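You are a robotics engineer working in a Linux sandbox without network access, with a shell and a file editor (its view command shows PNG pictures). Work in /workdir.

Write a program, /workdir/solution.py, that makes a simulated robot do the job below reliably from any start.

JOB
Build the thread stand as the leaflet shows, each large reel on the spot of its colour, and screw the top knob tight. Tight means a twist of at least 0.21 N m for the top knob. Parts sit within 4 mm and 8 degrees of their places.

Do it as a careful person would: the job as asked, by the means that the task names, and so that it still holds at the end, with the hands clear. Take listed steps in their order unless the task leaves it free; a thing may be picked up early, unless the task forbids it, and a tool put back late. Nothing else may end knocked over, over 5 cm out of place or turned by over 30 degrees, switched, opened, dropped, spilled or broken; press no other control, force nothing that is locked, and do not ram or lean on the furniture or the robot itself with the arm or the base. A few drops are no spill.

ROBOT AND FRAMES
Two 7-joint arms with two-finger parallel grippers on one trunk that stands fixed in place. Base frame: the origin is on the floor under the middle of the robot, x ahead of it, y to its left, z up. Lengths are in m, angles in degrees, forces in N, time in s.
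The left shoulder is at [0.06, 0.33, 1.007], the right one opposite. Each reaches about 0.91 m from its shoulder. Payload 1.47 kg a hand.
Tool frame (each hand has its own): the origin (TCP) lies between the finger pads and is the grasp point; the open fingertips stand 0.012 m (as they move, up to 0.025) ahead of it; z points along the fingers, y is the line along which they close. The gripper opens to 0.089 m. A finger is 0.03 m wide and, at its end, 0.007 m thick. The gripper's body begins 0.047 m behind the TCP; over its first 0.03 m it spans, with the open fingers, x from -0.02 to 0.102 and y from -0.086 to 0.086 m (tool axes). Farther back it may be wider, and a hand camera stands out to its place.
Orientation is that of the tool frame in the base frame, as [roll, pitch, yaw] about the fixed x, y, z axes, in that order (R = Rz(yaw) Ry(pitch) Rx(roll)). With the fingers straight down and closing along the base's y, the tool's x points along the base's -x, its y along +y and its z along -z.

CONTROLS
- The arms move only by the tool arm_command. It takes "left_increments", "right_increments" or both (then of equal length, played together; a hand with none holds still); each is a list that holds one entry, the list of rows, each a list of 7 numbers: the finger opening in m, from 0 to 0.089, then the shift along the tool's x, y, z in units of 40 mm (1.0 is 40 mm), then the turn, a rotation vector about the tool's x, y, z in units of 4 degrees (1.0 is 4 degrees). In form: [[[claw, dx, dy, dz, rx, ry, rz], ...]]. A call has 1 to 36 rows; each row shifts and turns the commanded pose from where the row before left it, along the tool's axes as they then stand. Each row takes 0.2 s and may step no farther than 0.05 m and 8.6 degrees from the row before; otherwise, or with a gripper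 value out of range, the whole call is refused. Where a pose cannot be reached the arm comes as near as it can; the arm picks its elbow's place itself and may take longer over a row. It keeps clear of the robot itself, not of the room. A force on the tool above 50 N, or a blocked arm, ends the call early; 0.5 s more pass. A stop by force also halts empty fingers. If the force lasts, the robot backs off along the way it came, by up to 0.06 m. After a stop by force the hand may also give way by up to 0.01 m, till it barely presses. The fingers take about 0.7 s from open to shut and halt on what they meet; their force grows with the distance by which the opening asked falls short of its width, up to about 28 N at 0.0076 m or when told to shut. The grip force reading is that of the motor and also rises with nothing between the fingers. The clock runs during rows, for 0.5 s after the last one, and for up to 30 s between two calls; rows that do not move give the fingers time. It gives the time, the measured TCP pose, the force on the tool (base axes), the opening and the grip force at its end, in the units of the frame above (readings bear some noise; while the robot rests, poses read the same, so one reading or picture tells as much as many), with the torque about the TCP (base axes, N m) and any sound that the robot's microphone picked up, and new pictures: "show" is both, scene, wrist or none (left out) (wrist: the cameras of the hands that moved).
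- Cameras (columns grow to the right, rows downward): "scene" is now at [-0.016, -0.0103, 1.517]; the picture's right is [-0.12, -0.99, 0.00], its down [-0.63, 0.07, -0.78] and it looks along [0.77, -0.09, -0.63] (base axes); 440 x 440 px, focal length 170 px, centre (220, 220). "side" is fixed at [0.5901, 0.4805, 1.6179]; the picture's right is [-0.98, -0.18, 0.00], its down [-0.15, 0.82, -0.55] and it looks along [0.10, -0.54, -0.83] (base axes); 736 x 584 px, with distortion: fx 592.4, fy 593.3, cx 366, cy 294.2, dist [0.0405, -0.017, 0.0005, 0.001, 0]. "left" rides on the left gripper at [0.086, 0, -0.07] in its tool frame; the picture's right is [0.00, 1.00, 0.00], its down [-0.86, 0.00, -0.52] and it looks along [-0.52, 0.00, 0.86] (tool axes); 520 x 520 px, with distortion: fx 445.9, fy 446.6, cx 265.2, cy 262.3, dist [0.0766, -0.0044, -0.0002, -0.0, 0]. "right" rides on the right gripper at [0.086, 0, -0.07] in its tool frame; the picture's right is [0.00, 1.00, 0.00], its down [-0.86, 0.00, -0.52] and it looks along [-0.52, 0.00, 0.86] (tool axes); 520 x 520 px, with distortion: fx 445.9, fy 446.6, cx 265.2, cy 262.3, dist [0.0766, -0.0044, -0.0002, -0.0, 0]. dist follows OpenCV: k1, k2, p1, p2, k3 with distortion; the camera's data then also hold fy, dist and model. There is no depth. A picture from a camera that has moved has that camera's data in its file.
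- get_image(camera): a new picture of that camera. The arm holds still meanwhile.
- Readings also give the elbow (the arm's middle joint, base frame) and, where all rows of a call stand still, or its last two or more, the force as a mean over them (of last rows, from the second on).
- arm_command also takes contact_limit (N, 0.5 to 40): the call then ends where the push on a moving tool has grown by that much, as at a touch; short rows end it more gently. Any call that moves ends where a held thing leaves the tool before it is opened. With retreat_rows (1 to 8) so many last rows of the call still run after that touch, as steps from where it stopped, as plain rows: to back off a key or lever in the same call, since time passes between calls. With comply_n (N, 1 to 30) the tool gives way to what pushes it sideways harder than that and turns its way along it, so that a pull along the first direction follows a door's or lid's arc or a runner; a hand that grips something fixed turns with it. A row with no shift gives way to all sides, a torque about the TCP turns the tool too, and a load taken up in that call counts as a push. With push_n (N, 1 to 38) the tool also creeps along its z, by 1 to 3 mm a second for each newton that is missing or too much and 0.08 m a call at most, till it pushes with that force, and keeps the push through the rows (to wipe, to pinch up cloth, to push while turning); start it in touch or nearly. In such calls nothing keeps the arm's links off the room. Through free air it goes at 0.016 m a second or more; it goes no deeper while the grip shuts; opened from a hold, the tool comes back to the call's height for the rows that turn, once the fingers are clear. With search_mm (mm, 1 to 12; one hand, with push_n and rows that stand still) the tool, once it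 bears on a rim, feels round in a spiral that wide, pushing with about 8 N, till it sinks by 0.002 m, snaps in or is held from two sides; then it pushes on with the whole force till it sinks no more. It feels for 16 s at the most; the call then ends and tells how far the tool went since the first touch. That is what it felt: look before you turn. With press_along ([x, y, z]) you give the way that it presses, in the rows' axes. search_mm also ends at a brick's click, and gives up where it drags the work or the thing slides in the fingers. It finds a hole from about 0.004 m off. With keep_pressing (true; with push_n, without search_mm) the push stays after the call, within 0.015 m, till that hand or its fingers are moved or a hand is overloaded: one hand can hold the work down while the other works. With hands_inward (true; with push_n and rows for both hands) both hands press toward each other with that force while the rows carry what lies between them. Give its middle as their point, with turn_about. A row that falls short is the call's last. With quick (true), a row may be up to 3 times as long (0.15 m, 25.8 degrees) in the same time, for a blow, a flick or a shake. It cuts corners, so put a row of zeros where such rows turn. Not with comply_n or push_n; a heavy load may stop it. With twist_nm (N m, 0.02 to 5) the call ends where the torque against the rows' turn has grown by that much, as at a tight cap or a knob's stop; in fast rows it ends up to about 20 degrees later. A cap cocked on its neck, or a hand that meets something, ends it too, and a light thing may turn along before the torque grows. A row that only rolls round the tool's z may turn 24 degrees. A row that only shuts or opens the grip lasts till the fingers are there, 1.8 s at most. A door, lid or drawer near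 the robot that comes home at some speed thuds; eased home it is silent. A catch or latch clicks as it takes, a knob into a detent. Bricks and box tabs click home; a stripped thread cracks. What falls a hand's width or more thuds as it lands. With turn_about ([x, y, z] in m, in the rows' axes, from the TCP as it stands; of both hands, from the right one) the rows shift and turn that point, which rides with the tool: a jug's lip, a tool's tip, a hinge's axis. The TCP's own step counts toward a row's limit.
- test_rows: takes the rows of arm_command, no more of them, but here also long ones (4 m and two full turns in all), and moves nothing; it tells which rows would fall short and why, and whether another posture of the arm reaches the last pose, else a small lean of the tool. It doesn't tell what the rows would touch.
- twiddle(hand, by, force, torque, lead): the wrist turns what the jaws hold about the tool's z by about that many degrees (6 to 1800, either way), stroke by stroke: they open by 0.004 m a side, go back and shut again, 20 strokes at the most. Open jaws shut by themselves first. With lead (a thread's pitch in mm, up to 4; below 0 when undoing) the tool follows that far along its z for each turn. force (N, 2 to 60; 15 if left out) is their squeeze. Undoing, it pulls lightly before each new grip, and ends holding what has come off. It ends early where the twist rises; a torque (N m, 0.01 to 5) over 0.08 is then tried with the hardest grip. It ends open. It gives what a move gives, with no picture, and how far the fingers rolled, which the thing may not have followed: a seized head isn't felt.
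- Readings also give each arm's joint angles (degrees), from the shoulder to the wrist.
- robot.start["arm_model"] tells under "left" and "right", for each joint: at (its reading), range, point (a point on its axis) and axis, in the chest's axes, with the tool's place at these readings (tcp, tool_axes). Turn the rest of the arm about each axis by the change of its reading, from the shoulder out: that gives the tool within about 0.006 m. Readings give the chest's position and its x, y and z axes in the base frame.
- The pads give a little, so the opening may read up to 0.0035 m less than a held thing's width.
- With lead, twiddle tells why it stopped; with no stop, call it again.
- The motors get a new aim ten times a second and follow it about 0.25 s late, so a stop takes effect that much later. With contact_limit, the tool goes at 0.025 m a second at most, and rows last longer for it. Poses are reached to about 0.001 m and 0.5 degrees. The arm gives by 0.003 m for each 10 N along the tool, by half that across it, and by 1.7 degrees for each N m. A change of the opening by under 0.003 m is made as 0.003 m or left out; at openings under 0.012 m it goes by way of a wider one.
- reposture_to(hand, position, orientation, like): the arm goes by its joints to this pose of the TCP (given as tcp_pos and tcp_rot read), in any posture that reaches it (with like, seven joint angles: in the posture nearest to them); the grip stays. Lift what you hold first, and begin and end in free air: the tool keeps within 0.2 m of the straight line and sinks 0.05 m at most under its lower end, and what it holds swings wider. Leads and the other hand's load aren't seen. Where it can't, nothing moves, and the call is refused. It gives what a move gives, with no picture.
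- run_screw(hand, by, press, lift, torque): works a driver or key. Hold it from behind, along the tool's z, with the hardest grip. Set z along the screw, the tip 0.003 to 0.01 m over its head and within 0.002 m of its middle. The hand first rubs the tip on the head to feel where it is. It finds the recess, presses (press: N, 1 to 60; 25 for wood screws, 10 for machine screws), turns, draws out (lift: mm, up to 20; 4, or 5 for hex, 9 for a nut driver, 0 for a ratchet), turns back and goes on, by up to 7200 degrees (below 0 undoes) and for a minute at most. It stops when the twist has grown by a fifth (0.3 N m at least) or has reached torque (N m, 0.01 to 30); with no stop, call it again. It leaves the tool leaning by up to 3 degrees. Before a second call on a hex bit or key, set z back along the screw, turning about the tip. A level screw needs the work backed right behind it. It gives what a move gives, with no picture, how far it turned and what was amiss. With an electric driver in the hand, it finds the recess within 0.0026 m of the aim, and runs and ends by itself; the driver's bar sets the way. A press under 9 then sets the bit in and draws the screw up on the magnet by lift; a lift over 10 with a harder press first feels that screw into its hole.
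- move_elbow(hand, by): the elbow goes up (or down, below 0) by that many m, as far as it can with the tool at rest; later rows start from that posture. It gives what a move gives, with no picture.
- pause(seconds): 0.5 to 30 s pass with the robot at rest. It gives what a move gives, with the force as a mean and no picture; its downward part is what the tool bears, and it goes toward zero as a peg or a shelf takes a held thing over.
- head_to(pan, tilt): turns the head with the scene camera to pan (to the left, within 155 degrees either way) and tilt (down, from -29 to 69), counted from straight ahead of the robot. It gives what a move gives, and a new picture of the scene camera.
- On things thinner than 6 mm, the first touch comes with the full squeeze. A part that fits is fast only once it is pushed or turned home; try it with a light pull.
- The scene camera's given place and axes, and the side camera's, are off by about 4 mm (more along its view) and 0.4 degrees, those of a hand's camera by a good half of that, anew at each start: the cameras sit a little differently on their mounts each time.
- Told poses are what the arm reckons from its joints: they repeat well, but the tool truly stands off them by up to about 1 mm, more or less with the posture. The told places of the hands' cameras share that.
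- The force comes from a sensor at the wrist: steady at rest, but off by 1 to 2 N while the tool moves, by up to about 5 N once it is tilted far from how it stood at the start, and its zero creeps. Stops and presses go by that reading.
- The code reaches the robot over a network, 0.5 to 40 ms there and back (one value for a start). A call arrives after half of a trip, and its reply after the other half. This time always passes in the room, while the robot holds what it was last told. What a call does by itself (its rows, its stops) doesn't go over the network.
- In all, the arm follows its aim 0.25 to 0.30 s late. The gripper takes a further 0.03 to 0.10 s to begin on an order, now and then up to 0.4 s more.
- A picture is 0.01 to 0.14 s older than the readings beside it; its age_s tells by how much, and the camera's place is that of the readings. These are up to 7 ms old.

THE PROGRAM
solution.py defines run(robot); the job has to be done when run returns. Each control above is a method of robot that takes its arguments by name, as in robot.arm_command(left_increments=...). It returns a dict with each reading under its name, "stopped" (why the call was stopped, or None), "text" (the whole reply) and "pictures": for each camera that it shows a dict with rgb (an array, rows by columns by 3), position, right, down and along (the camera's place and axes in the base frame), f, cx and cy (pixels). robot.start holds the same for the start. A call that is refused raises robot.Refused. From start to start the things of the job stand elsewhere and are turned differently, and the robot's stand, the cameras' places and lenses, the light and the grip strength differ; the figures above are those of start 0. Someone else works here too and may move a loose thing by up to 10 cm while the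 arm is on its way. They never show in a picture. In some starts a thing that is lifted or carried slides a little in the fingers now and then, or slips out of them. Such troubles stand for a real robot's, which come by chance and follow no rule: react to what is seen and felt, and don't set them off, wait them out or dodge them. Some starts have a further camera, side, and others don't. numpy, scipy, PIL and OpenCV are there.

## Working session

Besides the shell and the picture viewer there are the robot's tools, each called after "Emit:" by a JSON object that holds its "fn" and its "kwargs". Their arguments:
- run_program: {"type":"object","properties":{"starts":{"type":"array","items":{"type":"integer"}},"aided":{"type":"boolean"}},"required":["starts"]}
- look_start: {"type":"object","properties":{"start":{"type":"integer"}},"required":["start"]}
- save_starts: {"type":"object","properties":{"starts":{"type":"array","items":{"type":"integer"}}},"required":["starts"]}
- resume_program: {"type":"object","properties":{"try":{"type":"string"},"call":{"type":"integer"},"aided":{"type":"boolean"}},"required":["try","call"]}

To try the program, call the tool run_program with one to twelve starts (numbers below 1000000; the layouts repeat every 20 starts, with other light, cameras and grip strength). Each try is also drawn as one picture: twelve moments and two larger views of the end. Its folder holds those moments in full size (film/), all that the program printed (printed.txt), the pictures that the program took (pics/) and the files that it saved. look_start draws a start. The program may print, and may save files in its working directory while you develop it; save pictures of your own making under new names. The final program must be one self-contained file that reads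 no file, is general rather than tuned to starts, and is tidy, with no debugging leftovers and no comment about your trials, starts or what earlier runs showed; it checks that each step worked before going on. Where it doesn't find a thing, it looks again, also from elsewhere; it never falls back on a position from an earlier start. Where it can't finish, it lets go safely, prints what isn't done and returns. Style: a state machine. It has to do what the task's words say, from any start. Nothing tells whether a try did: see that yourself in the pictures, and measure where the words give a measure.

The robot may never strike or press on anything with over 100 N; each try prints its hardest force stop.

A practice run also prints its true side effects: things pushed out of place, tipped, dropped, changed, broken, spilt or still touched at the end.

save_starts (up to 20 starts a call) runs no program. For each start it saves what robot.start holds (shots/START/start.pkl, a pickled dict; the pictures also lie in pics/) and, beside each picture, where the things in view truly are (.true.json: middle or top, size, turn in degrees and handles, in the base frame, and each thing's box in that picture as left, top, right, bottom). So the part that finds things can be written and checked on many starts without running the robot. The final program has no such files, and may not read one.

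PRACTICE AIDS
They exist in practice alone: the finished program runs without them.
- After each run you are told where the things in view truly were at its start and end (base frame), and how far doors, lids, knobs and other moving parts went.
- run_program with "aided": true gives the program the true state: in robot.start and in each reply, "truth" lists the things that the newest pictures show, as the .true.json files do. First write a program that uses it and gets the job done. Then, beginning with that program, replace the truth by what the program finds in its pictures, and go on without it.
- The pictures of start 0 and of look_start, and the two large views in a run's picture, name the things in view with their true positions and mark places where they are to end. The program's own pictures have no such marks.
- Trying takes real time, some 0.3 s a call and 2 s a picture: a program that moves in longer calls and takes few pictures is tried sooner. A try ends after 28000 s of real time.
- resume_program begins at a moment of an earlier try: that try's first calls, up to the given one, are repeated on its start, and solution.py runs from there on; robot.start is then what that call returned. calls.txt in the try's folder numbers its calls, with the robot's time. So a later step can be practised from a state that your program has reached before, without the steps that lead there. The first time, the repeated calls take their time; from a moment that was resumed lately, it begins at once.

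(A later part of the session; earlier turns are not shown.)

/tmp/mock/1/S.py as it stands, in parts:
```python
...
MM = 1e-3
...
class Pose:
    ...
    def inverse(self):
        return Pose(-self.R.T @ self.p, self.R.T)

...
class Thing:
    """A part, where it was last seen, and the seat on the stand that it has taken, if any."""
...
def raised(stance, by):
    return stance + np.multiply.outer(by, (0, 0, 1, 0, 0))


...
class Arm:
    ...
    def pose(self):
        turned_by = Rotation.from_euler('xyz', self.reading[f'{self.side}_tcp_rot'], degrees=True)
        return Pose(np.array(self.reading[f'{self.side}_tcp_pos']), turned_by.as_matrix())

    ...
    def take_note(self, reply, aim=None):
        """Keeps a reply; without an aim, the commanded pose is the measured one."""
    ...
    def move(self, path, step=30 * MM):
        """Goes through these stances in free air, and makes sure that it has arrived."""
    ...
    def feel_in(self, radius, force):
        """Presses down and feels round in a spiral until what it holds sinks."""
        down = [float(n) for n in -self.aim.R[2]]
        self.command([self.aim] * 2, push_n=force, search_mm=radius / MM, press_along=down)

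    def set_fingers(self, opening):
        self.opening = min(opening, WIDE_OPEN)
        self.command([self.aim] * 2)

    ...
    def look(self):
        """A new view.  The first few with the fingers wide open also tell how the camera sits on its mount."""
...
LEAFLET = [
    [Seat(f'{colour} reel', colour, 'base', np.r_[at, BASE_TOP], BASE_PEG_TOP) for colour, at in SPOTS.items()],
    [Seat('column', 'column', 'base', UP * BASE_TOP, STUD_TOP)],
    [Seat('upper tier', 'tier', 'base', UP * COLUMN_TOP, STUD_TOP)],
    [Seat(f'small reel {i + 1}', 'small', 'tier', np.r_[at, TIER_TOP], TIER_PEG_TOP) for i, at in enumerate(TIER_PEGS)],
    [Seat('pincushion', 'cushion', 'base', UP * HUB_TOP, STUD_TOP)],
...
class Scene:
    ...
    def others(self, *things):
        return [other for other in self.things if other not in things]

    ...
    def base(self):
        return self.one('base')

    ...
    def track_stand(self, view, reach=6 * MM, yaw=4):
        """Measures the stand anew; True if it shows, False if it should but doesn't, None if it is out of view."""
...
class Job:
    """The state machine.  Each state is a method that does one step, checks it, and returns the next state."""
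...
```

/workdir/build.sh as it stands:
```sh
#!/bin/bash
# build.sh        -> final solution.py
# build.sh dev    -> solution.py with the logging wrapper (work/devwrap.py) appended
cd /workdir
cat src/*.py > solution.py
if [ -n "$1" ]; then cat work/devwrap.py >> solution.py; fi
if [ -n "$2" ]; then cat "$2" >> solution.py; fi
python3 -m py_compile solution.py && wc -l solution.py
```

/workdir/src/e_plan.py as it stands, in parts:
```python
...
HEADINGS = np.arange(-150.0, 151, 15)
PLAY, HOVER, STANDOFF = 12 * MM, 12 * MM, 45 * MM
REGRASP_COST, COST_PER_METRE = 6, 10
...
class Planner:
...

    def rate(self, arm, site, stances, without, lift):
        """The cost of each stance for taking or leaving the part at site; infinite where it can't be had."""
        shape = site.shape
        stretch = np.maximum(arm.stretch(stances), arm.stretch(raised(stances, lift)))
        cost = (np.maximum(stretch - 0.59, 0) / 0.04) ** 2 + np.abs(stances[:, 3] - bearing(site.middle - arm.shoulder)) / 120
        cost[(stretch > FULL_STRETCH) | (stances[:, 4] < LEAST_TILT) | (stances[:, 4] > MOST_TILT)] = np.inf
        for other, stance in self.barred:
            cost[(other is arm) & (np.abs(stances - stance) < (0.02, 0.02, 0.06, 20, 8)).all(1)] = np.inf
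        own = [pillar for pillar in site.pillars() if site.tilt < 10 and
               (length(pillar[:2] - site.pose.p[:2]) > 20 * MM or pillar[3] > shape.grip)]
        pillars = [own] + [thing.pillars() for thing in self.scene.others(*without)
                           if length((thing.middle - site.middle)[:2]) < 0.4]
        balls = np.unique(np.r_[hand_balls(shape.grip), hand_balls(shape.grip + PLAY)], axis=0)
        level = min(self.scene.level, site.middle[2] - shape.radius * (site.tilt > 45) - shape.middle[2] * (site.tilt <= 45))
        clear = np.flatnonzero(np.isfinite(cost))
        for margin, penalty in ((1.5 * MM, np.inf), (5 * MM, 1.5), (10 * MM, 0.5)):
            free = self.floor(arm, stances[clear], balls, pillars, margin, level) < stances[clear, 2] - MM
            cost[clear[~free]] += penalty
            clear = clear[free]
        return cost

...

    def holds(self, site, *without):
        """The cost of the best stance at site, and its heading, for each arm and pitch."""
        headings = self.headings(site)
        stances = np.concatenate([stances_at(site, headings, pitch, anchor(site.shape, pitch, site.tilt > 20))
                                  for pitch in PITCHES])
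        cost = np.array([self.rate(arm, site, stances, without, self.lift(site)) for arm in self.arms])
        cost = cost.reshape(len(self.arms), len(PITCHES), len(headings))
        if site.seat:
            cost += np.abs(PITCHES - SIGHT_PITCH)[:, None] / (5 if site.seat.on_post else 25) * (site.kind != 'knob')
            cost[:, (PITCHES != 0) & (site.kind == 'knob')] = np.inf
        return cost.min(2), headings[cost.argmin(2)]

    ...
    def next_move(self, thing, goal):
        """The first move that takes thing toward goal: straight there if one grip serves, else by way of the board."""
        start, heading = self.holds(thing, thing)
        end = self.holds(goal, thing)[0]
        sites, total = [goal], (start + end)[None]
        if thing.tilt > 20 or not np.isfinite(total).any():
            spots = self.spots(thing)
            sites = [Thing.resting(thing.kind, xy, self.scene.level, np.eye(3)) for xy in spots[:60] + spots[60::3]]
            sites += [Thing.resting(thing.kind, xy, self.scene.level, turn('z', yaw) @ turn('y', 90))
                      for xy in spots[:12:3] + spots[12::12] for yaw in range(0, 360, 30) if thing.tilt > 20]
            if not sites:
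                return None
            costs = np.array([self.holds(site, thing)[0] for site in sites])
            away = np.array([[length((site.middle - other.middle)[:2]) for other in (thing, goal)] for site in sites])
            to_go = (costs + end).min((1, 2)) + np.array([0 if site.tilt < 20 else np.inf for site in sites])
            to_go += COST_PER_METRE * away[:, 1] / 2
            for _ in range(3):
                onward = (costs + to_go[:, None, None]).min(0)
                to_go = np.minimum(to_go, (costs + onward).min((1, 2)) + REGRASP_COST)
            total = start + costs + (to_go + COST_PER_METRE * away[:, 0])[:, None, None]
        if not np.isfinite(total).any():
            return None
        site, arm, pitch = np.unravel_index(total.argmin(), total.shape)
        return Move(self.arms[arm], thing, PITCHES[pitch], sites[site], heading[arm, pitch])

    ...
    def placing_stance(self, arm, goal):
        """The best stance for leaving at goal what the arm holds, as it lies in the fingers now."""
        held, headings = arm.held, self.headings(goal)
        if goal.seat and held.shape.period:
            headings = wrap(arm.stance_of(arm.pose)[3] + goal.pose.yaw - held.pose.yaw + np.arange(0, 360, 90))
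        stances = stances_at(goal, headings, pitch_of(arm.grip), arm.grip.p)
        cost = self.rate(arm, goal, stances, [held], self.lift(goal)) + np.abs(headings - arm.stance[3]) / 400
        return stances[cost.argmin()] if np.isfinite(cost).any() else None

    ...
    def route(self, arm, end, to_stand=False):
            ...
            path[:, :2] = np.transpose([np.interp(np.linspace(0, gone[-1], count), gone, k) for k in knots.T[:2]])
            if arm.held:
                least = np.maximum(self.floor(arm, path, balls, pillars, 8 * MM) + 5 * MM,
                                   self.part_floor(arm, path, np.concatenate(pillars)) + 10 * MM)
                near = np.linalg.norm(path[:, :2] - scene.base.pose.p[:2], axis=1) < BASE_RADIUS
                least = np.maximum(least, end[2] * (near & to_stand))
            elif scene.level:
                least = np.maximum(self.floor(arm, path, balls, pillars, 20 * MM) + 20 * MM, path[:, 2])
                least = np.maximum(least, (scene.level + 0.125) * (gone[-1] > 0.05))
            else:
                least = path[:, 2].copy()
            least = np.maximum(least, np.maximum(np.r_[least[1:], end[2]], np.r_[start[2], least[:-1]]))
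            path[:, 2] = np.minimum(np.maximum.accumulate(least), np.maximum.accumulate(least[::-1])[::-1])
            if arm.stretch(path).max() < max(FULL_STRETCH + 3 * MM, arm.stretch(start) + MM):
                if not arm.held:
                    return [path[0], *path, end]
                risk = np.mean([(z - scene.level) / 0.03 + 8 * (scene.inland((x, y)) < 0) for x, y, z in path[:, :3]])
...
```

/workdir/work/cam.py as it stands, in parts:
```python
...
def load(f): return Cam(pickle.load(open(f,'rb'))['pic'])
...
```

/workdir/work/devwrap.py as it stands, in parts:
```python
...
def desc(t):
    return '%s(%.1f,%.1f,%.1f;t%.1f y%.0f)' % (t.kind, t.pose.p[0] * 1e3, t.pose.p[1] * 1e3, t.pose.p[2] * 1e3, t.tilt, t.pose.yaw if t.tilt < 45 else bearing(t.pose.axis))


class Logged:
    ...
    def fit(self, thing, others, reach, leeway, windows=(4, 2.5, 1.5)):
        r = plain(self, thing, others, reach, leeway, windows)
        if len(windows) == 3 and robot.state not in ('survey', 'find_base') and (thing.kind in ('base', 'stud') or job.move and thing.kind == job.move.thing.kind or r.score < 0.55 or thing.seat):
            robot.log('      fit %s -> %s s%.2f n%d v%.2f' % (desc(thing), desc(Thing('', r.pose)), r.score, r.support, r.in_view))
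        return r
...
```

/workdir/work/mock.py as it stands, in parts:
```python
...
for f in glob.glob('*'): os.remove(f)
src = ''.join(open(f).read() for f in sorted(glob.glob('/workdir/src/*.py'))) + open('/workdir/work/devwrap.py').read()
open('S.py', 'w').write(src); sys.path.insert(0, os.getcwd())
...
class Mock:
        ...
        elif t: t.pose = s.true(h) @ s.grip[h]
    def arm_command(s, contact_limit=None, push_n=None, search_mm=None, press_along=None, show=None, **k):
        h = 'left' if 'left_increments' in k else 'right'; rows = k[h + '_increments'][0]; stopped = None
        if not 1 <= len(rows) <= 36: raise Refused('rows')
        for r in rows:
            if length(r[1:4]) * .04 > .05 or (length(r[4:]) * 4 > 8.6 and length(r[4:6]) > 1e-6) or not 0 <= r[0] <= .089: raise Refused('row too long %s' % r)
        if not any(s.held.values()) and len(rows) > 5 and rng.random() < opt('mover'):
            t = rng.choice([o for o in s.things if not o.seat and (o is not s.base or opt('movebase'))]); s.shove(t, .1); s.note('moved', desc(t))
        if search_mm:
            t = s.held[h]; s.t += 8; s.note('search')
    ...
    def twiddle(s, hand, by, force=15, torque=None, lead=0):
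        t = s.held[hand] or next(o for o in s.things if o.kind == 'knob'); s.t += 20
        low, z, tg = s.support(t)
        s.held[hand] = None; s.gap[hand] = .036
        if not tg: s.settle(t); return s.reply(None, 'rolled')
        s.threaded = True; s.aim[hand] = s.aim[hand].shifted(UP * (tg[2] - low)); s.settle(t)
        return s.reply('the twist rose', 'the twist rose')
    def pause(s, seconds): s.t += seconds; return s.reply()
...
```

```bash
cd /workdir; grep -E "^==|SETB" /tmp/mock/1/log.txt | grep -vE "grasp|align|lower|choose|release" | cut -c1-170; grep -oE "cpu[0-9.]+" /tmp/mock/1/log.txt | sed s/cpu// | sort -n | tail -8 | tr '\n' ' '; grep -E "#" /tmp/mock/1/log.txt | sed -n 1,50p | cut -c1-130
```

```text
== prepare t0 
== find_base t8 
== survey t15 
== examine t27 
== approach t27 right base(802.0,-50.3,749.1;t0.0 y0) pitch47 ->  base(657.0,-50.3,749.1;t0.0 y0)
== draw t35 right base(802.0,-50.2,749.1;t0.0 y-0) pitch47 ->  base(657.0,-50.3,749.1;t0.0 y0)
== find_stand t40 
== approach t43 right green(626.8,130.5,749.1;t0.2 y0) pitch47 -> green reel green(718.4,-93.8,773.1;t0.0 y0)
== carry t51 right green(627.0,130.7,749.1;t0.1 y0) pitch47 -> green reel green(718.4,-93.8,773.1;t0.0 y0)
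== approach t61 right yellow(711.6,131.3,748.9;t0.1 y0) pitch47 -> yellow reel yellow(633.0,-121.0,773.1;t0.0 y-0)
== carry t70 right yellow(711.8,131.0,749.0;t0.1 y0) pitch47 -> yellow reel yellow(633.0,-121.0,773.1;t0.0 y-0)
== approach t83 right red(626.5,206.4,748.9;t0.0 y0) pitch47 -> red reel red(581.0,-49.7,773.1;t0.0 y-0)
== carry t92 right red(626.5,206.3,749.0;t0.0 y0) pitch47 -> red reel red(581.0,-49.7,773.1;t0.0 y-0)
== approach t105 left black(711.5,206.4,749.0;t0.1 y-0) pitch47 -> black reel black(633.3,23.1,773.1;t0.0 y0)
== carry t123 left black(712.3,204.0,749.1;t0.1 y-0) pitch47 -> black reel black(633.3,23.1,773.1;t0.0 y0)
== approach t134 left blue(712.3,278.8,749.5;t0.1 y-0) pitch47 -> blue reel blue(718.7,-6.8,773.1;t0.0 y-0)
== carry t142 left blue(712.4,279.5,749.1;t0.1 y-0) pitch47 -> blue reel blue(718.7,-6.8,773.1;t0.0 y-0)
== approach t154 right column(767.1,-370.3,748.6;t0.1 y-0) pitch47 -> column column(656.4,-52.3,773.1;t0.0 y0)
== carry t172 right column(767.0,-369.5,748.8;t0.0 y-0) pitch47 -> column column(656.4,-52.3,773.1;t0.0 y0)
== approach t191 right tier(731.7,-253.9,749.0;t0.1 y-0) pitch47 -> upper tier tier(656.8,-49.2,848.1;t0.0 y0)
== carry t199 right tier(731.9,-253.9,749.2;t0.1 y0) pitch47 -> upper tier tier(656.8,-49.2,848.1;t0.0 y0)
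== approach t211 right small(606.9,-203.9,749.1;t0.1 y0) pitch20 -> small reel 1 small(704.2,-50.2,863.1;t0.0 y0)
== carry t219 right small(606.6,-203.1,747.9;t0.0 y-0) pitch20 -> small reel 1 small(704.2,-50.2,863.1;t0.0 y0)
== approach t229 right small(607.3,-264.1,748.8;t0.1 y-0) pitch47 -> small reel 4 small(657.1,-96.7,863.1;t0.0 y0)
== carry t238 right small(607.1,-265.5,749.2;t0.2 y-0) pitch47 -> small reel 4 small(657.1,-96.7,863.1;t0.0 y0)
== approach t248 left small(607.0,-325.1,749.2;t0.1 y-0) pitch47 -> small reel 2 small(656.1,-1.4,863.1;t0.0 y0)
== carry t266 left small(606.5,-327.3,749.4;t0.2 y-0) pitch47 -> small reel 2 small(656.1,-1.4,863.1;t0.0 y0)
== approach t280 right small(606.8,-386.9,749.0;t0.1 y-0) pitch47 -> small reel 3 small(609.4,-52.2,863.1;t0.0 y-0)
== carry t293 right small(607.0,-385.0,749.2;t0.0 y-0) pitch47 -> small reel 3 small(609.4,-52.2,863.1;t0.0 y-0)
== approach t307 right cushion(687.0,-385.1,749.0;t0.1 y0) pitch47 -> pincushion cushion(656.7,-49.2,886.1;t0.0 y-0)
== carry t315 right cushion(686.9,-384.8,749.3;t0.1 y0) pitch47 -> pincushion cushion(656.7,-49.2,886.1;t0.0 y-0)
== approach t328 left knob(626.5,281.4,748.9;t0.0 y-0) pitch57 ->  knob(633.2,87.8,749.1;t0.0 y0)
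== carry t342 left knob(627.3,280.0,749.4;t0.0 y-0) pitch57 ->  knob(633.2,87.8,749.1;t0.0 y0)
== approach t349 right knob(633.5,87.9,749.3;t0.0 y-0) pitch0 -> top knob knob(656.4,-48.7,922.1;t0.0 y-0)
   SETBACK the right arm has no way there
== recover t355 right knob(633.5,87.9,749.3;t0.0 y-0) pitch0 -> top knob knob(656.4,-48.7,922.1;t0.0 y-0)
== survey t358 
== examine t364 
== approach t364 right knob(634.1,88.4,748.7;t0.0 y0) pitch0 -> top knob knob(657.2,-51.5,922.1;t0.0 y-0)
   SETBACK the right arm has no way there
== recover t371 right knob(634.1,88.4,748.7;t0.0 y0) pitch0 -> top knob knob(657.2,-51.5,922.1;t0.0 y-0)
== survey t373 
== examine t378 
== approach t378 right knob(633.6,90.7,748.8;t0.0 y0) pitch0 -> top knob knob(656.8,-49.0,922.1;t0.0 y0)
== carry t387 right knob(630.5,91.2,747.3;t0.0 y0) pitch0 -> top knob knob(656.8,-49.0,922.1;t0.0 y0)
== screw t394 right knob(656.6,-49.1,928.8;t0.1 y-105) pitch0 -> top knob knob(656.5,-49.2,922.1;t0.0 y-0)
== inspect t416 
== finish t418 
0.1 0.1 0.1 0.1 0.1 0.1 0.1 0.1    #1 t4 cpu0.0 w0 repostu l n0  -> p(450.0,450.0,1100.0) r(180.0,-31.0,0.0) gap88.8 F(0.0,0.0,0.0) T(0.00,0.00,0.00) J(0,0,0,0,0,
   #2 t8 cpu0.0 w0 repostu r n0  -> p(450.0,-450.0,1100.0) r(180.0,-31.0,0.0) gap88.8 F(0.0,0.0,0.0) T(0.00,0.00,0.00) J(0,0,0,0,0
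   #4 t13 cpu0.0 w0 arm_com l n22  -> p(717.3,18.7,1095.9) r(180.0,-31.0,-30.0) gap88.8 F(0.0,0.0,0.0) T(0.00,0.00,0.00) J(0,0,0,0
   #5 pic left cpu0.0
   #7 t15 cpu0.0 w0 arm_com l n8  -> p(729.8,-9.2,1035.0) r(180.0,-40.0,-30.0) gap88.8 F(0.0,0.0,0.0) T(0.00,0.00,0.00) J(0,0,0,0,
   #8 pic left cpu0.0
   #10 t17 cpu0.0 w0 arm_com l n7  -> p(717.2,18.8,1094.7) r(180.0,-31.0,-30.0) gap88.8 F(0.0,0.0,0.0) T(0.00,0.00,0.00) J(0,0,0,0
   #11 pic left cpu0.0
   #13 t20 cpu0.0 w0 arm_com l n13  -> p(662.5,250.1,1094.7) r(180.0,-31.0,-0.0) gap88.8 F(0.0,0.0,0.0) T(0.00,0.00,0.00) J(0,0,0,
   #14 pic left cpu0.0
   #16 t23 cpu0.0 w0 arm_com l n15  -> p(449.7,449.7,1100.2) r(180.0,-31.0,-0.0) gap88.8 F(0.0,0.0,0.0) T(0.00,0.00,0.00) J(0,0,0,
   #18 t27 cpu0.0 w0 arm_com r n15  -> p(662.8,-250.0,1094.6) r(180.0,-31.0,0.0) gap88.8 F(0.0,0.0,0.0) T(0.00,0.00,0.00) J(0,0,0,
   #19 pic right cpu0.0
   #21 t32 cpu0.0 w0 arm_com r n21  -> p(795.0,-50.1,932.8) r(180.0,-47.0,0.0) gap24.0 F(0.0,0.0,0.0) T(0.00,0.00,0.00) J(0,0,0,0,
   #22 pic right cpu0.0
   #23 t34 cpu0.1 w0 arm_com r n9 {'contact_limit': 4} -> p(794.7,-50.3,887.9) r(180.0,-47.0,0.0) gap24.0 F(0.0,0.0,0.0) T(0.00,0.
   #24 t35 cpu0.0 w0 arm_com r n2  -> p(794.7,-50.3,887.9) r(180.0,-47.0,0.0) gap11.0 F(0.0,0.0,0.0) T(0.00,0.00,0.00) J(0,0,0,0,0
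   #26 t39 cpu0.0 w0 arm_com r n16  -> p(649.8,-50.4,887.5) r(180.0,-47.0,0.0) gap11.0 F(0.0,0.0,0.0) T(0.00,0.00,0.00) J(0,0,0,0,
   #27 t40 cpu0.0 w0 arm_com r n2  -> p(649.8,-50.4,887.5) r(180.0,-47.0,0.0) gap23.0 F(0.0,0.0,0.0) T(0.00,0.00,0.00) J(0,0,0,0,0
   #29 t43 cpu0.0 w0 arm_com r n14  -> p(624.2,-68.9,1094.9) r(180.0,-31.0,30.0) gap88.8 F(0.0,0.0,0.0) T(0.00,0.00,0.00) J(0,0,0,
   #30 pic right cpu0.0
   #32 t47 cpu0.0 w0 arm_com r n18  -> p(621.7,125.2,847.0) r(-180.0,-46.9,45.0) gap48.0 F(0.0,0.0,0.0) T(0.00,0.00,0.00) J(0,0,0,
   #33 pic right cpu0.0
   #34 t50 cpu0.1 w0 arm_com r n9 {'contact_limit': 4} -> p(621.8,125.5,801.8) r(-180.0,-46.9,45.0) gap48.0 F(0.0,0.0,0.0) T(0.00,
   #35 t51 cpu0.0 w0 arm_com r n2  -> p(621.8,125.5,801.8) r(-180.0,-46.9,45.0) gap35.0 F(0.0,0.0,0.0) T(0.00,0.00,0.00) J(0,0,0,0
   #37 t56 cpu0.0 w0 arm_com r n21  -> p(713.2,-99.4,875.4) r(-180.0,-47.0,45.0) gap35.0 F(0.0,0.0,0.0) T(0.00,0.00,0.00) J(0,0,0,
   #38 pic right cpu0.0
   #39 t57 cpu0.1 w0 arm_com r n2  -> p(712.7,-98.5,876.2) r(-180.0,-46.9,45.0) gap35.0 F(0.0,0.0,0.0) T(0.00,0.00,0.00) J(0,0,0,0
   #40 t59 cpu0.0 w0 arm_com r n11 {'contact_limit': 4} -> p(712.8,-97.8,825.3) r(-180.0,-46.9,45.0) gap35.0 F(0.0,0.0,0.0) T(0.00
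   #41 t60 cpu0.0 w0 arm_com r n2  -> p(712.8,-97.8,825.3) r(-180.0,-46.9,45.0) gap47.0 F(0.0,0.0,0.0) T(0.00,0.00,0.00) J(0,0,0,0
   #43 t61 cpu0.0 w0 arm_com r n3  -> p(712.4,-97.9,870.5) r(-180.0,-46.9,45.0) gap47.0 F(0.0,0.0,0.0) T(0.00,0.00,0.00) J(0,0,0,0
   #44 pic right cpu0.0
   #46 t63 cpu0.0 w0 arm_com r n4  -> p(712.6,-98.3,943.3) r(-180.0,-46.9,45.0) gap47.0 F(0.0,0.0,0.0) T(0.00,0.00,0.00) J(0,0,0,0
   #48 t66 cpu0.0 w0 arm_com r n15  -> p(704.7,126.8,846.7) r(-180.0,-47.0,30.0) gap48.0 F(0.0,0.0,0.0) T(0.00,0.00,0.00) J(0,0,0,
   #49 pic right cpu0.0
   #50 t69 cpu0.1 w0 arm_com r n9 {'contact_limit': 4} -> p(705.2,127.2,801.6) r(-180.0,-47.0,30.0) gap48.0 F(0.0,0.0,0.0) T(0.00,
   #51 t70 cpu0.0 w0 arm_com r n2  -> p(705.2,127.2,801.6) r(-180.0,-47.0,30.0) gap35.0 F(0.0,0.0,0.0) T(0.00,0.00,0.00) J(0,0,0,0
   #53 t76 cpu0.0 w0 arm_com r n26  -> p(625.1,-123.6,875.9) r(-180.0,-47.0,15.0) gap35.0 F(0.0,0.0,0.0) T(0.00,0.00,0.00) J(0,0,0
   #54 pic right cpu0.0
   #55 t77 cpu0.1 w0 arm_com r n2  -> p(626.4,-123.2,875.8) r(-180.0,-47.0,15.0) gap35.0 F(0.0,0.0,0.0) T(0.00,0.00,0.00) J(0,0,0,
   #56 t77 cpu0.0 w0 arm_com r n2  -> p(625.8,-124.4,875.6) r(-180.0,-47.0,15.0) gap35.0 F(0.0,0.0,0.0) T(0.00,0.00,0.00) J(0,0,0,
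   #57 t78 cpu0.0 w0 arm_com r n2  -> p(626.5,-124.0,875.6) r(-180.0,-47.0,15.0) gap35.0 F(0.0,0.0,0.0) T(0.00,0.00,0.00) J(0,0,0,
   #58 t81 cpu0.0 w0 arm_com r n11 {'contact_limit': 4} -> p(626.3,-124.0,824.3) r(-180.0,-47.0,15.0) gap35.0 F(0.0,0.0,0.0) T(0.0
   #59 t82 cpu0.0 w0 arm_com r n2  -> p(626.3,-124.0,824.3) r(-180.0,-47.0,15.0) gap47.0 F(0.0,0.0,0.0) T(0.00,0.00,0.00) J(0,0,0,
   #61 t83 cpu0.0 w0 arm_com r n3  -> p(626.4,-123.5,869.6) r(-180.0,-47.0,15.0) gap47.0 F(0.0,0.0,0.0) T(0.00,0.00,0.00) J(0,0,0,
   #62 pic right cpu0.0
   #64 t88 cpu0.0 w0 arm_com r n23  -> p(621.7,201.6,846.8) r(180.0,-47.0,45.0) gap48.0 F(0.0,0.0,0.0) T(0.00,0.00,0.00) J(0,0,0,0
   #65 pic right cpu0.0
   #66 t90 cpu0.1 w0 arm_com r n9 {'contact_limit': 4} -> p(621.5,201.4,801.5) r(180.0,-47.0,45.0) gap48.0 F(0.0,0.0,0.0) T(0.00,0
   #67 t92 cpu0.0 w0 arm_com r n2  -> p(621.5,201.4,801.5) r(180.0,-47.0,45.0) gap35.0 F(0.0,0.0,0.0) T(0.00,0.00,0.00) J(0,0,0,0,
```

```bash
cd /workdir; python3 - <<'EOF'
import re
p='src/e_plan.py'; s=open(p).read()
s=s.replace("PLAY, HOVER, STANDOFF = 12 * MM, 12 * MM, 45 * MM","PLAY, HOVER, STANDOFF, CRUISE = 12 * MM, 12 * MM, 45 * MM, 125 * MM")
s=s.replace("""    def rate(self, arm, site, stances, without, lift):
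        \"\"\"The cost of each stance for taking or leaving the part at site; infinite where it can't be had.\"\"\"
        shape = site.shape
        stretch = np.maximum(arm.stretch(stances), arm.stretch(raised(stances, lift)))
""","""    def rate(self, arm, site, stances, without, spare=0.0):
        \"\"\"The cost of each stance for taking or leaving the part at site; infinite where it can't be had.\"\"\"
        shape = site.shape
        lift = np.maximum(self.lift(site), self.scene.level + CRUISE - stances[:, 2])
        stretch = np.maximum(arm.stretch(stances), arm.stretch(raised(stances, lift))) + spare
""")
s=s.replace("def holds(self, site, *without):","def holds(self, site, *without, spare=0.0):")
s=s.replace("self.rate(arm, site, stances, without, self.lift(site)) for arm","self.rate(arm, site, stances, without, spare) for arm")
s=s.replace("costs = np.array([self.holds(site, thing)[0] for site in sites])","costs = np.array([self.holds(site, thing, spare=8 * MM)[0] for site in sites])")
s=s.replace("self.rate(arm, goal, stances, [held], self.lift(goal))","self.rate(arm, goal, stances, [held])")
s=s.replace("(scene.level + 0.125) * (gone[-1] > 0.05)","(scene.level + CRUISE) * (gone[-1] > 0.05)")
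open(p,'w').write(s)
EOF
cat > work/x_knob.py <<'EOF'


VARIANT = os.urandom(1)[0] % 4
LEAFLET[0][:] = LEAFLET[0][3:4]
LEAFLET[3][:] = LEAFLET[3][2:3]


def x_screw(self):
    arm, L, robot, scene = self.move.arm, self.robot.log, self.robot, self.scene
    knob = arm.held
    off = arm.pose.p[2] - knob.pose.p[2]
    z = lambda: '%.1f' % ((arm.pose.p[2] - off - scene.level) * 1e3)
    L('VARIANT', VARIANT, 'knob bottom', z(), 'grip', np.round(arm.grip.p * 1e3, 1)); print('variant', VARIANT)

    def rows(rs, **k):
        r = robot.arm_command(**{arm.side + '_increments': [[[float(arm.opening)] + [float(x) for x in q] for q in rs]]}, **k)
        arm.take_note(r); L('   z', z()); return r

    def see():
        view = arm.look()
        scene.track_stand(view, 6 * MM, 25)
        fits = [view.fit(Thing('knob', Pose(np.r_[scene.base.pose.p[:2], scene.level + h * MM])), scene.others(knob), 0, (5 * MM, 0.5, 1)) for h in (174, 178, 182, 186)]
        f = max(fits, key=lambda f: f.evidence)
        L('   KNOB at %.1f s%.2f' % ((f.pose.p[2] - scene.level) * 1e3, f.score), desc(scene.base))
    if VARIANT == 0:
        arm.feel_in(2 * MM, 6); L('   z', z())
    if VARIANT != 3:
        for k in range(3):
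            rows([[0, 0, 0, 0, 0, 3]] * 8, push_n=4)
            r = rows([[0, 0, -0.025, 0, 0, 0]] * 3, contact_limit=3)
            rows([[0, 0, 0.025, 0, 0, 0]] * 5, contact_limit=4 + 3 * bool(r['stopped']))
    arm.held = None
    for k in range(7):
        reply = robot.twiddle(hand=arm.side, by=720, lead=1.0, torque=(0.33, 0.28, 0.4, 0.33)[VARIANT])
        arm.opening = reply[f'{arm.side}_finger_gap']
        arm.take_note(reply); L('   z', z())
        see()
        if reply['stopped'] or 'twist' in reply['text'] and 'no stop' not in reply['text'] and 'N m' in reply['text']:
            break
    for tw in (0.15, 0.25):
        arm.set_fingers(0)
        rows([[0, 0, 0, 0, 0, 0.25]] * 15, twist_nm=tw)
        robot.pause(seconds=0.5)
        arm.set_fingers(0.04)
    see()
    for k in range(40):
        arm.stance[3] = arm.stance[3] + 360 if arm.stance[3] < -200 else arm.stance[3]
    arm.held, arm.grip = knob, arm.pose.inverse() @ knob.pose
    return self.release


Job.screw = x_screw
Job.inspect = lambda self: self.finish
EOF
./build.sh dev work/x_knob.py; python3 - <<'EOF'
import pickle
d=pickle.load(open('/workdir/shots/0/start.pkl','rb'))
print([ (j['range']) for j in d['arm_model']['right']['joints']] if 'joints' in d['arm_model']['right'] else d['arm_model']['right'].keys())
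print(d.keys())
EOF
export OMP_NUM_THREADS=1 OPENBLAS_NUM_THREADS=1; timeout 550 python3 work/mock.py 1 | tail -4
```

```text
1812 solution.py
dict_keys(['at', 'range', 'point', 'axis', 'slides', 'tcp', 'tool_axes'])
dict_keys(['stopped', 'text', 't', 'left_tcp_pos', 'left_tcp_rot', 'left_ft_force', 'left_ft_torque', 'left_finger_gap', 'left_grip_force', 'left_joint angles', 'left_elbow', 'right_tcp_pos', 'right_tcp_rot', 'right_ft_force', 'right_ft_torque', 'right_finger_gap', 'right_grip_force', 'right_joint angles', 'right_elbow', 'chest position', 'chest axes', 'head pan, tilt', 'pictures', 'arm_model'])
The top knob is in place.
The stand is built and its knob is tight.
END t393 calls 271
RESULT seed 1 OK wall 48
```

```bash
cd /workdir; sed -i "s#+ open('/workdir/work/devwrap.py').read()#+ open('/workdir/work/devwrap.py').read() + (open('/workdir/work/' + OPT['extra']).read() if 'extra' in OPT else '')#; s#def arm_command(s, contact_limit=None,#def arm_command(s, twist_nm=None, comply_n=None, turn_about=None, contact_limit=None,#" work/mock.py
export OMP_NUM_THREADS=1 OPENBLAS_NUM_THREADS=1; (timeout 550 python3 work/mock.py 1 extra=x_knob.py | tail -12) & (timeout 550 python3 work/mock.py 2 extra=x_knob.py slip=0.3| tail -22); wait; python3 - <<'EOF'
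import pickle
d=pickle.load(open('/workdir/shots/0/start.pkl','rb'))
print(d['arm_model']['right']['range'])
EOF
```

```text
The blue reel is in place.
The column is in place.
The upper tier is in place.
The small reel 3 is in place.
The pincushion is in place.
variant 1
MOCK t247 dropped knob(657.0,-51.6,748.7;t0.0 y72)
No way to go on was found.
Not done: top knob
END t411 calls 200
RESULT seed 1 FAIL red(625.0,205.0,748.7;t0.0 y0) yellow(710.0,130.0,748.7;t0.0 y0) green(625.0,130.0,748.7;t0.0 y0) black(710.0,205.0,748.7;t0.0 y0) knob(657.0,-51.6,748.7;t0.0 y72) small(605.0,-265.0,748.7;t0.0 y0) small(605.0,-325.0,748.7;t0.0 y0) small(605.0,-385.0,748.7;t0.0 y0) wall 72
The blue reel is in place.
The column is in place.
The upper tier is in place.
The small reel 3 is in place.
MOCK t176 slip cushion
MOCK t176 dropped cushion(683.5,-367.3,748.7;t0.0 y2)
Setback: the cushion slipped out of the right hand
MOCK t179 COLLISION right cushion None
The pincushion is in place.
MOCK t217 slip knob
MOCK t217 dropped knob(659.5,98.1,748.7;t0.0 y-33)
Setback: the knob slipped out of the left hand
variant 0
MOCK t274 search
MOCK t305 dropped knob(656.9,-51.3,748.7;t0.0 y54)
No way to go on was found.
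Not done: top knob
END t472 calls 242
RESULT seed 2 FAIL red(625.0,205.0,748.7;t0.0 y0) yellow(710.0,130.0,748.7;t0.0 y0) green(625.0,130.0,748.7;t0.0 y0) black(710.0,205.0,748.7;t0.0 y0) knob(656.9,-51.3,748.7;t0.0 y54) small(605.0,-265.0,748.7;t0.0 y0) small(605.0,-325.0,748.7;t0.0 y0) small(605.0,-385.0,748.7;t0.0 y0) wall 77
[[-175.0, 175.0], [-116.0, 118.0], [-175.0, 175.0], [-3.0, 181.0], [-175.0, 175.0], [-95.0, 178.0], [-175.0, 175.0]]
```

```bash
cd /workdir; sed -i 's/for k in range(3):\n            rows/XX/; s/^        for k in range(3):$/        for k in range(2):/; s/rows(\[\[0, 0, 0, 0, 0, 3\]\] \* 8, push_n=4)/rows([[0, 0, 0, 0, 0, 2]] * 8, push_n=4)/' work/x_knob.py; ./build.sh dev work/x_knob.py
```

```text
1812 solution.py
```

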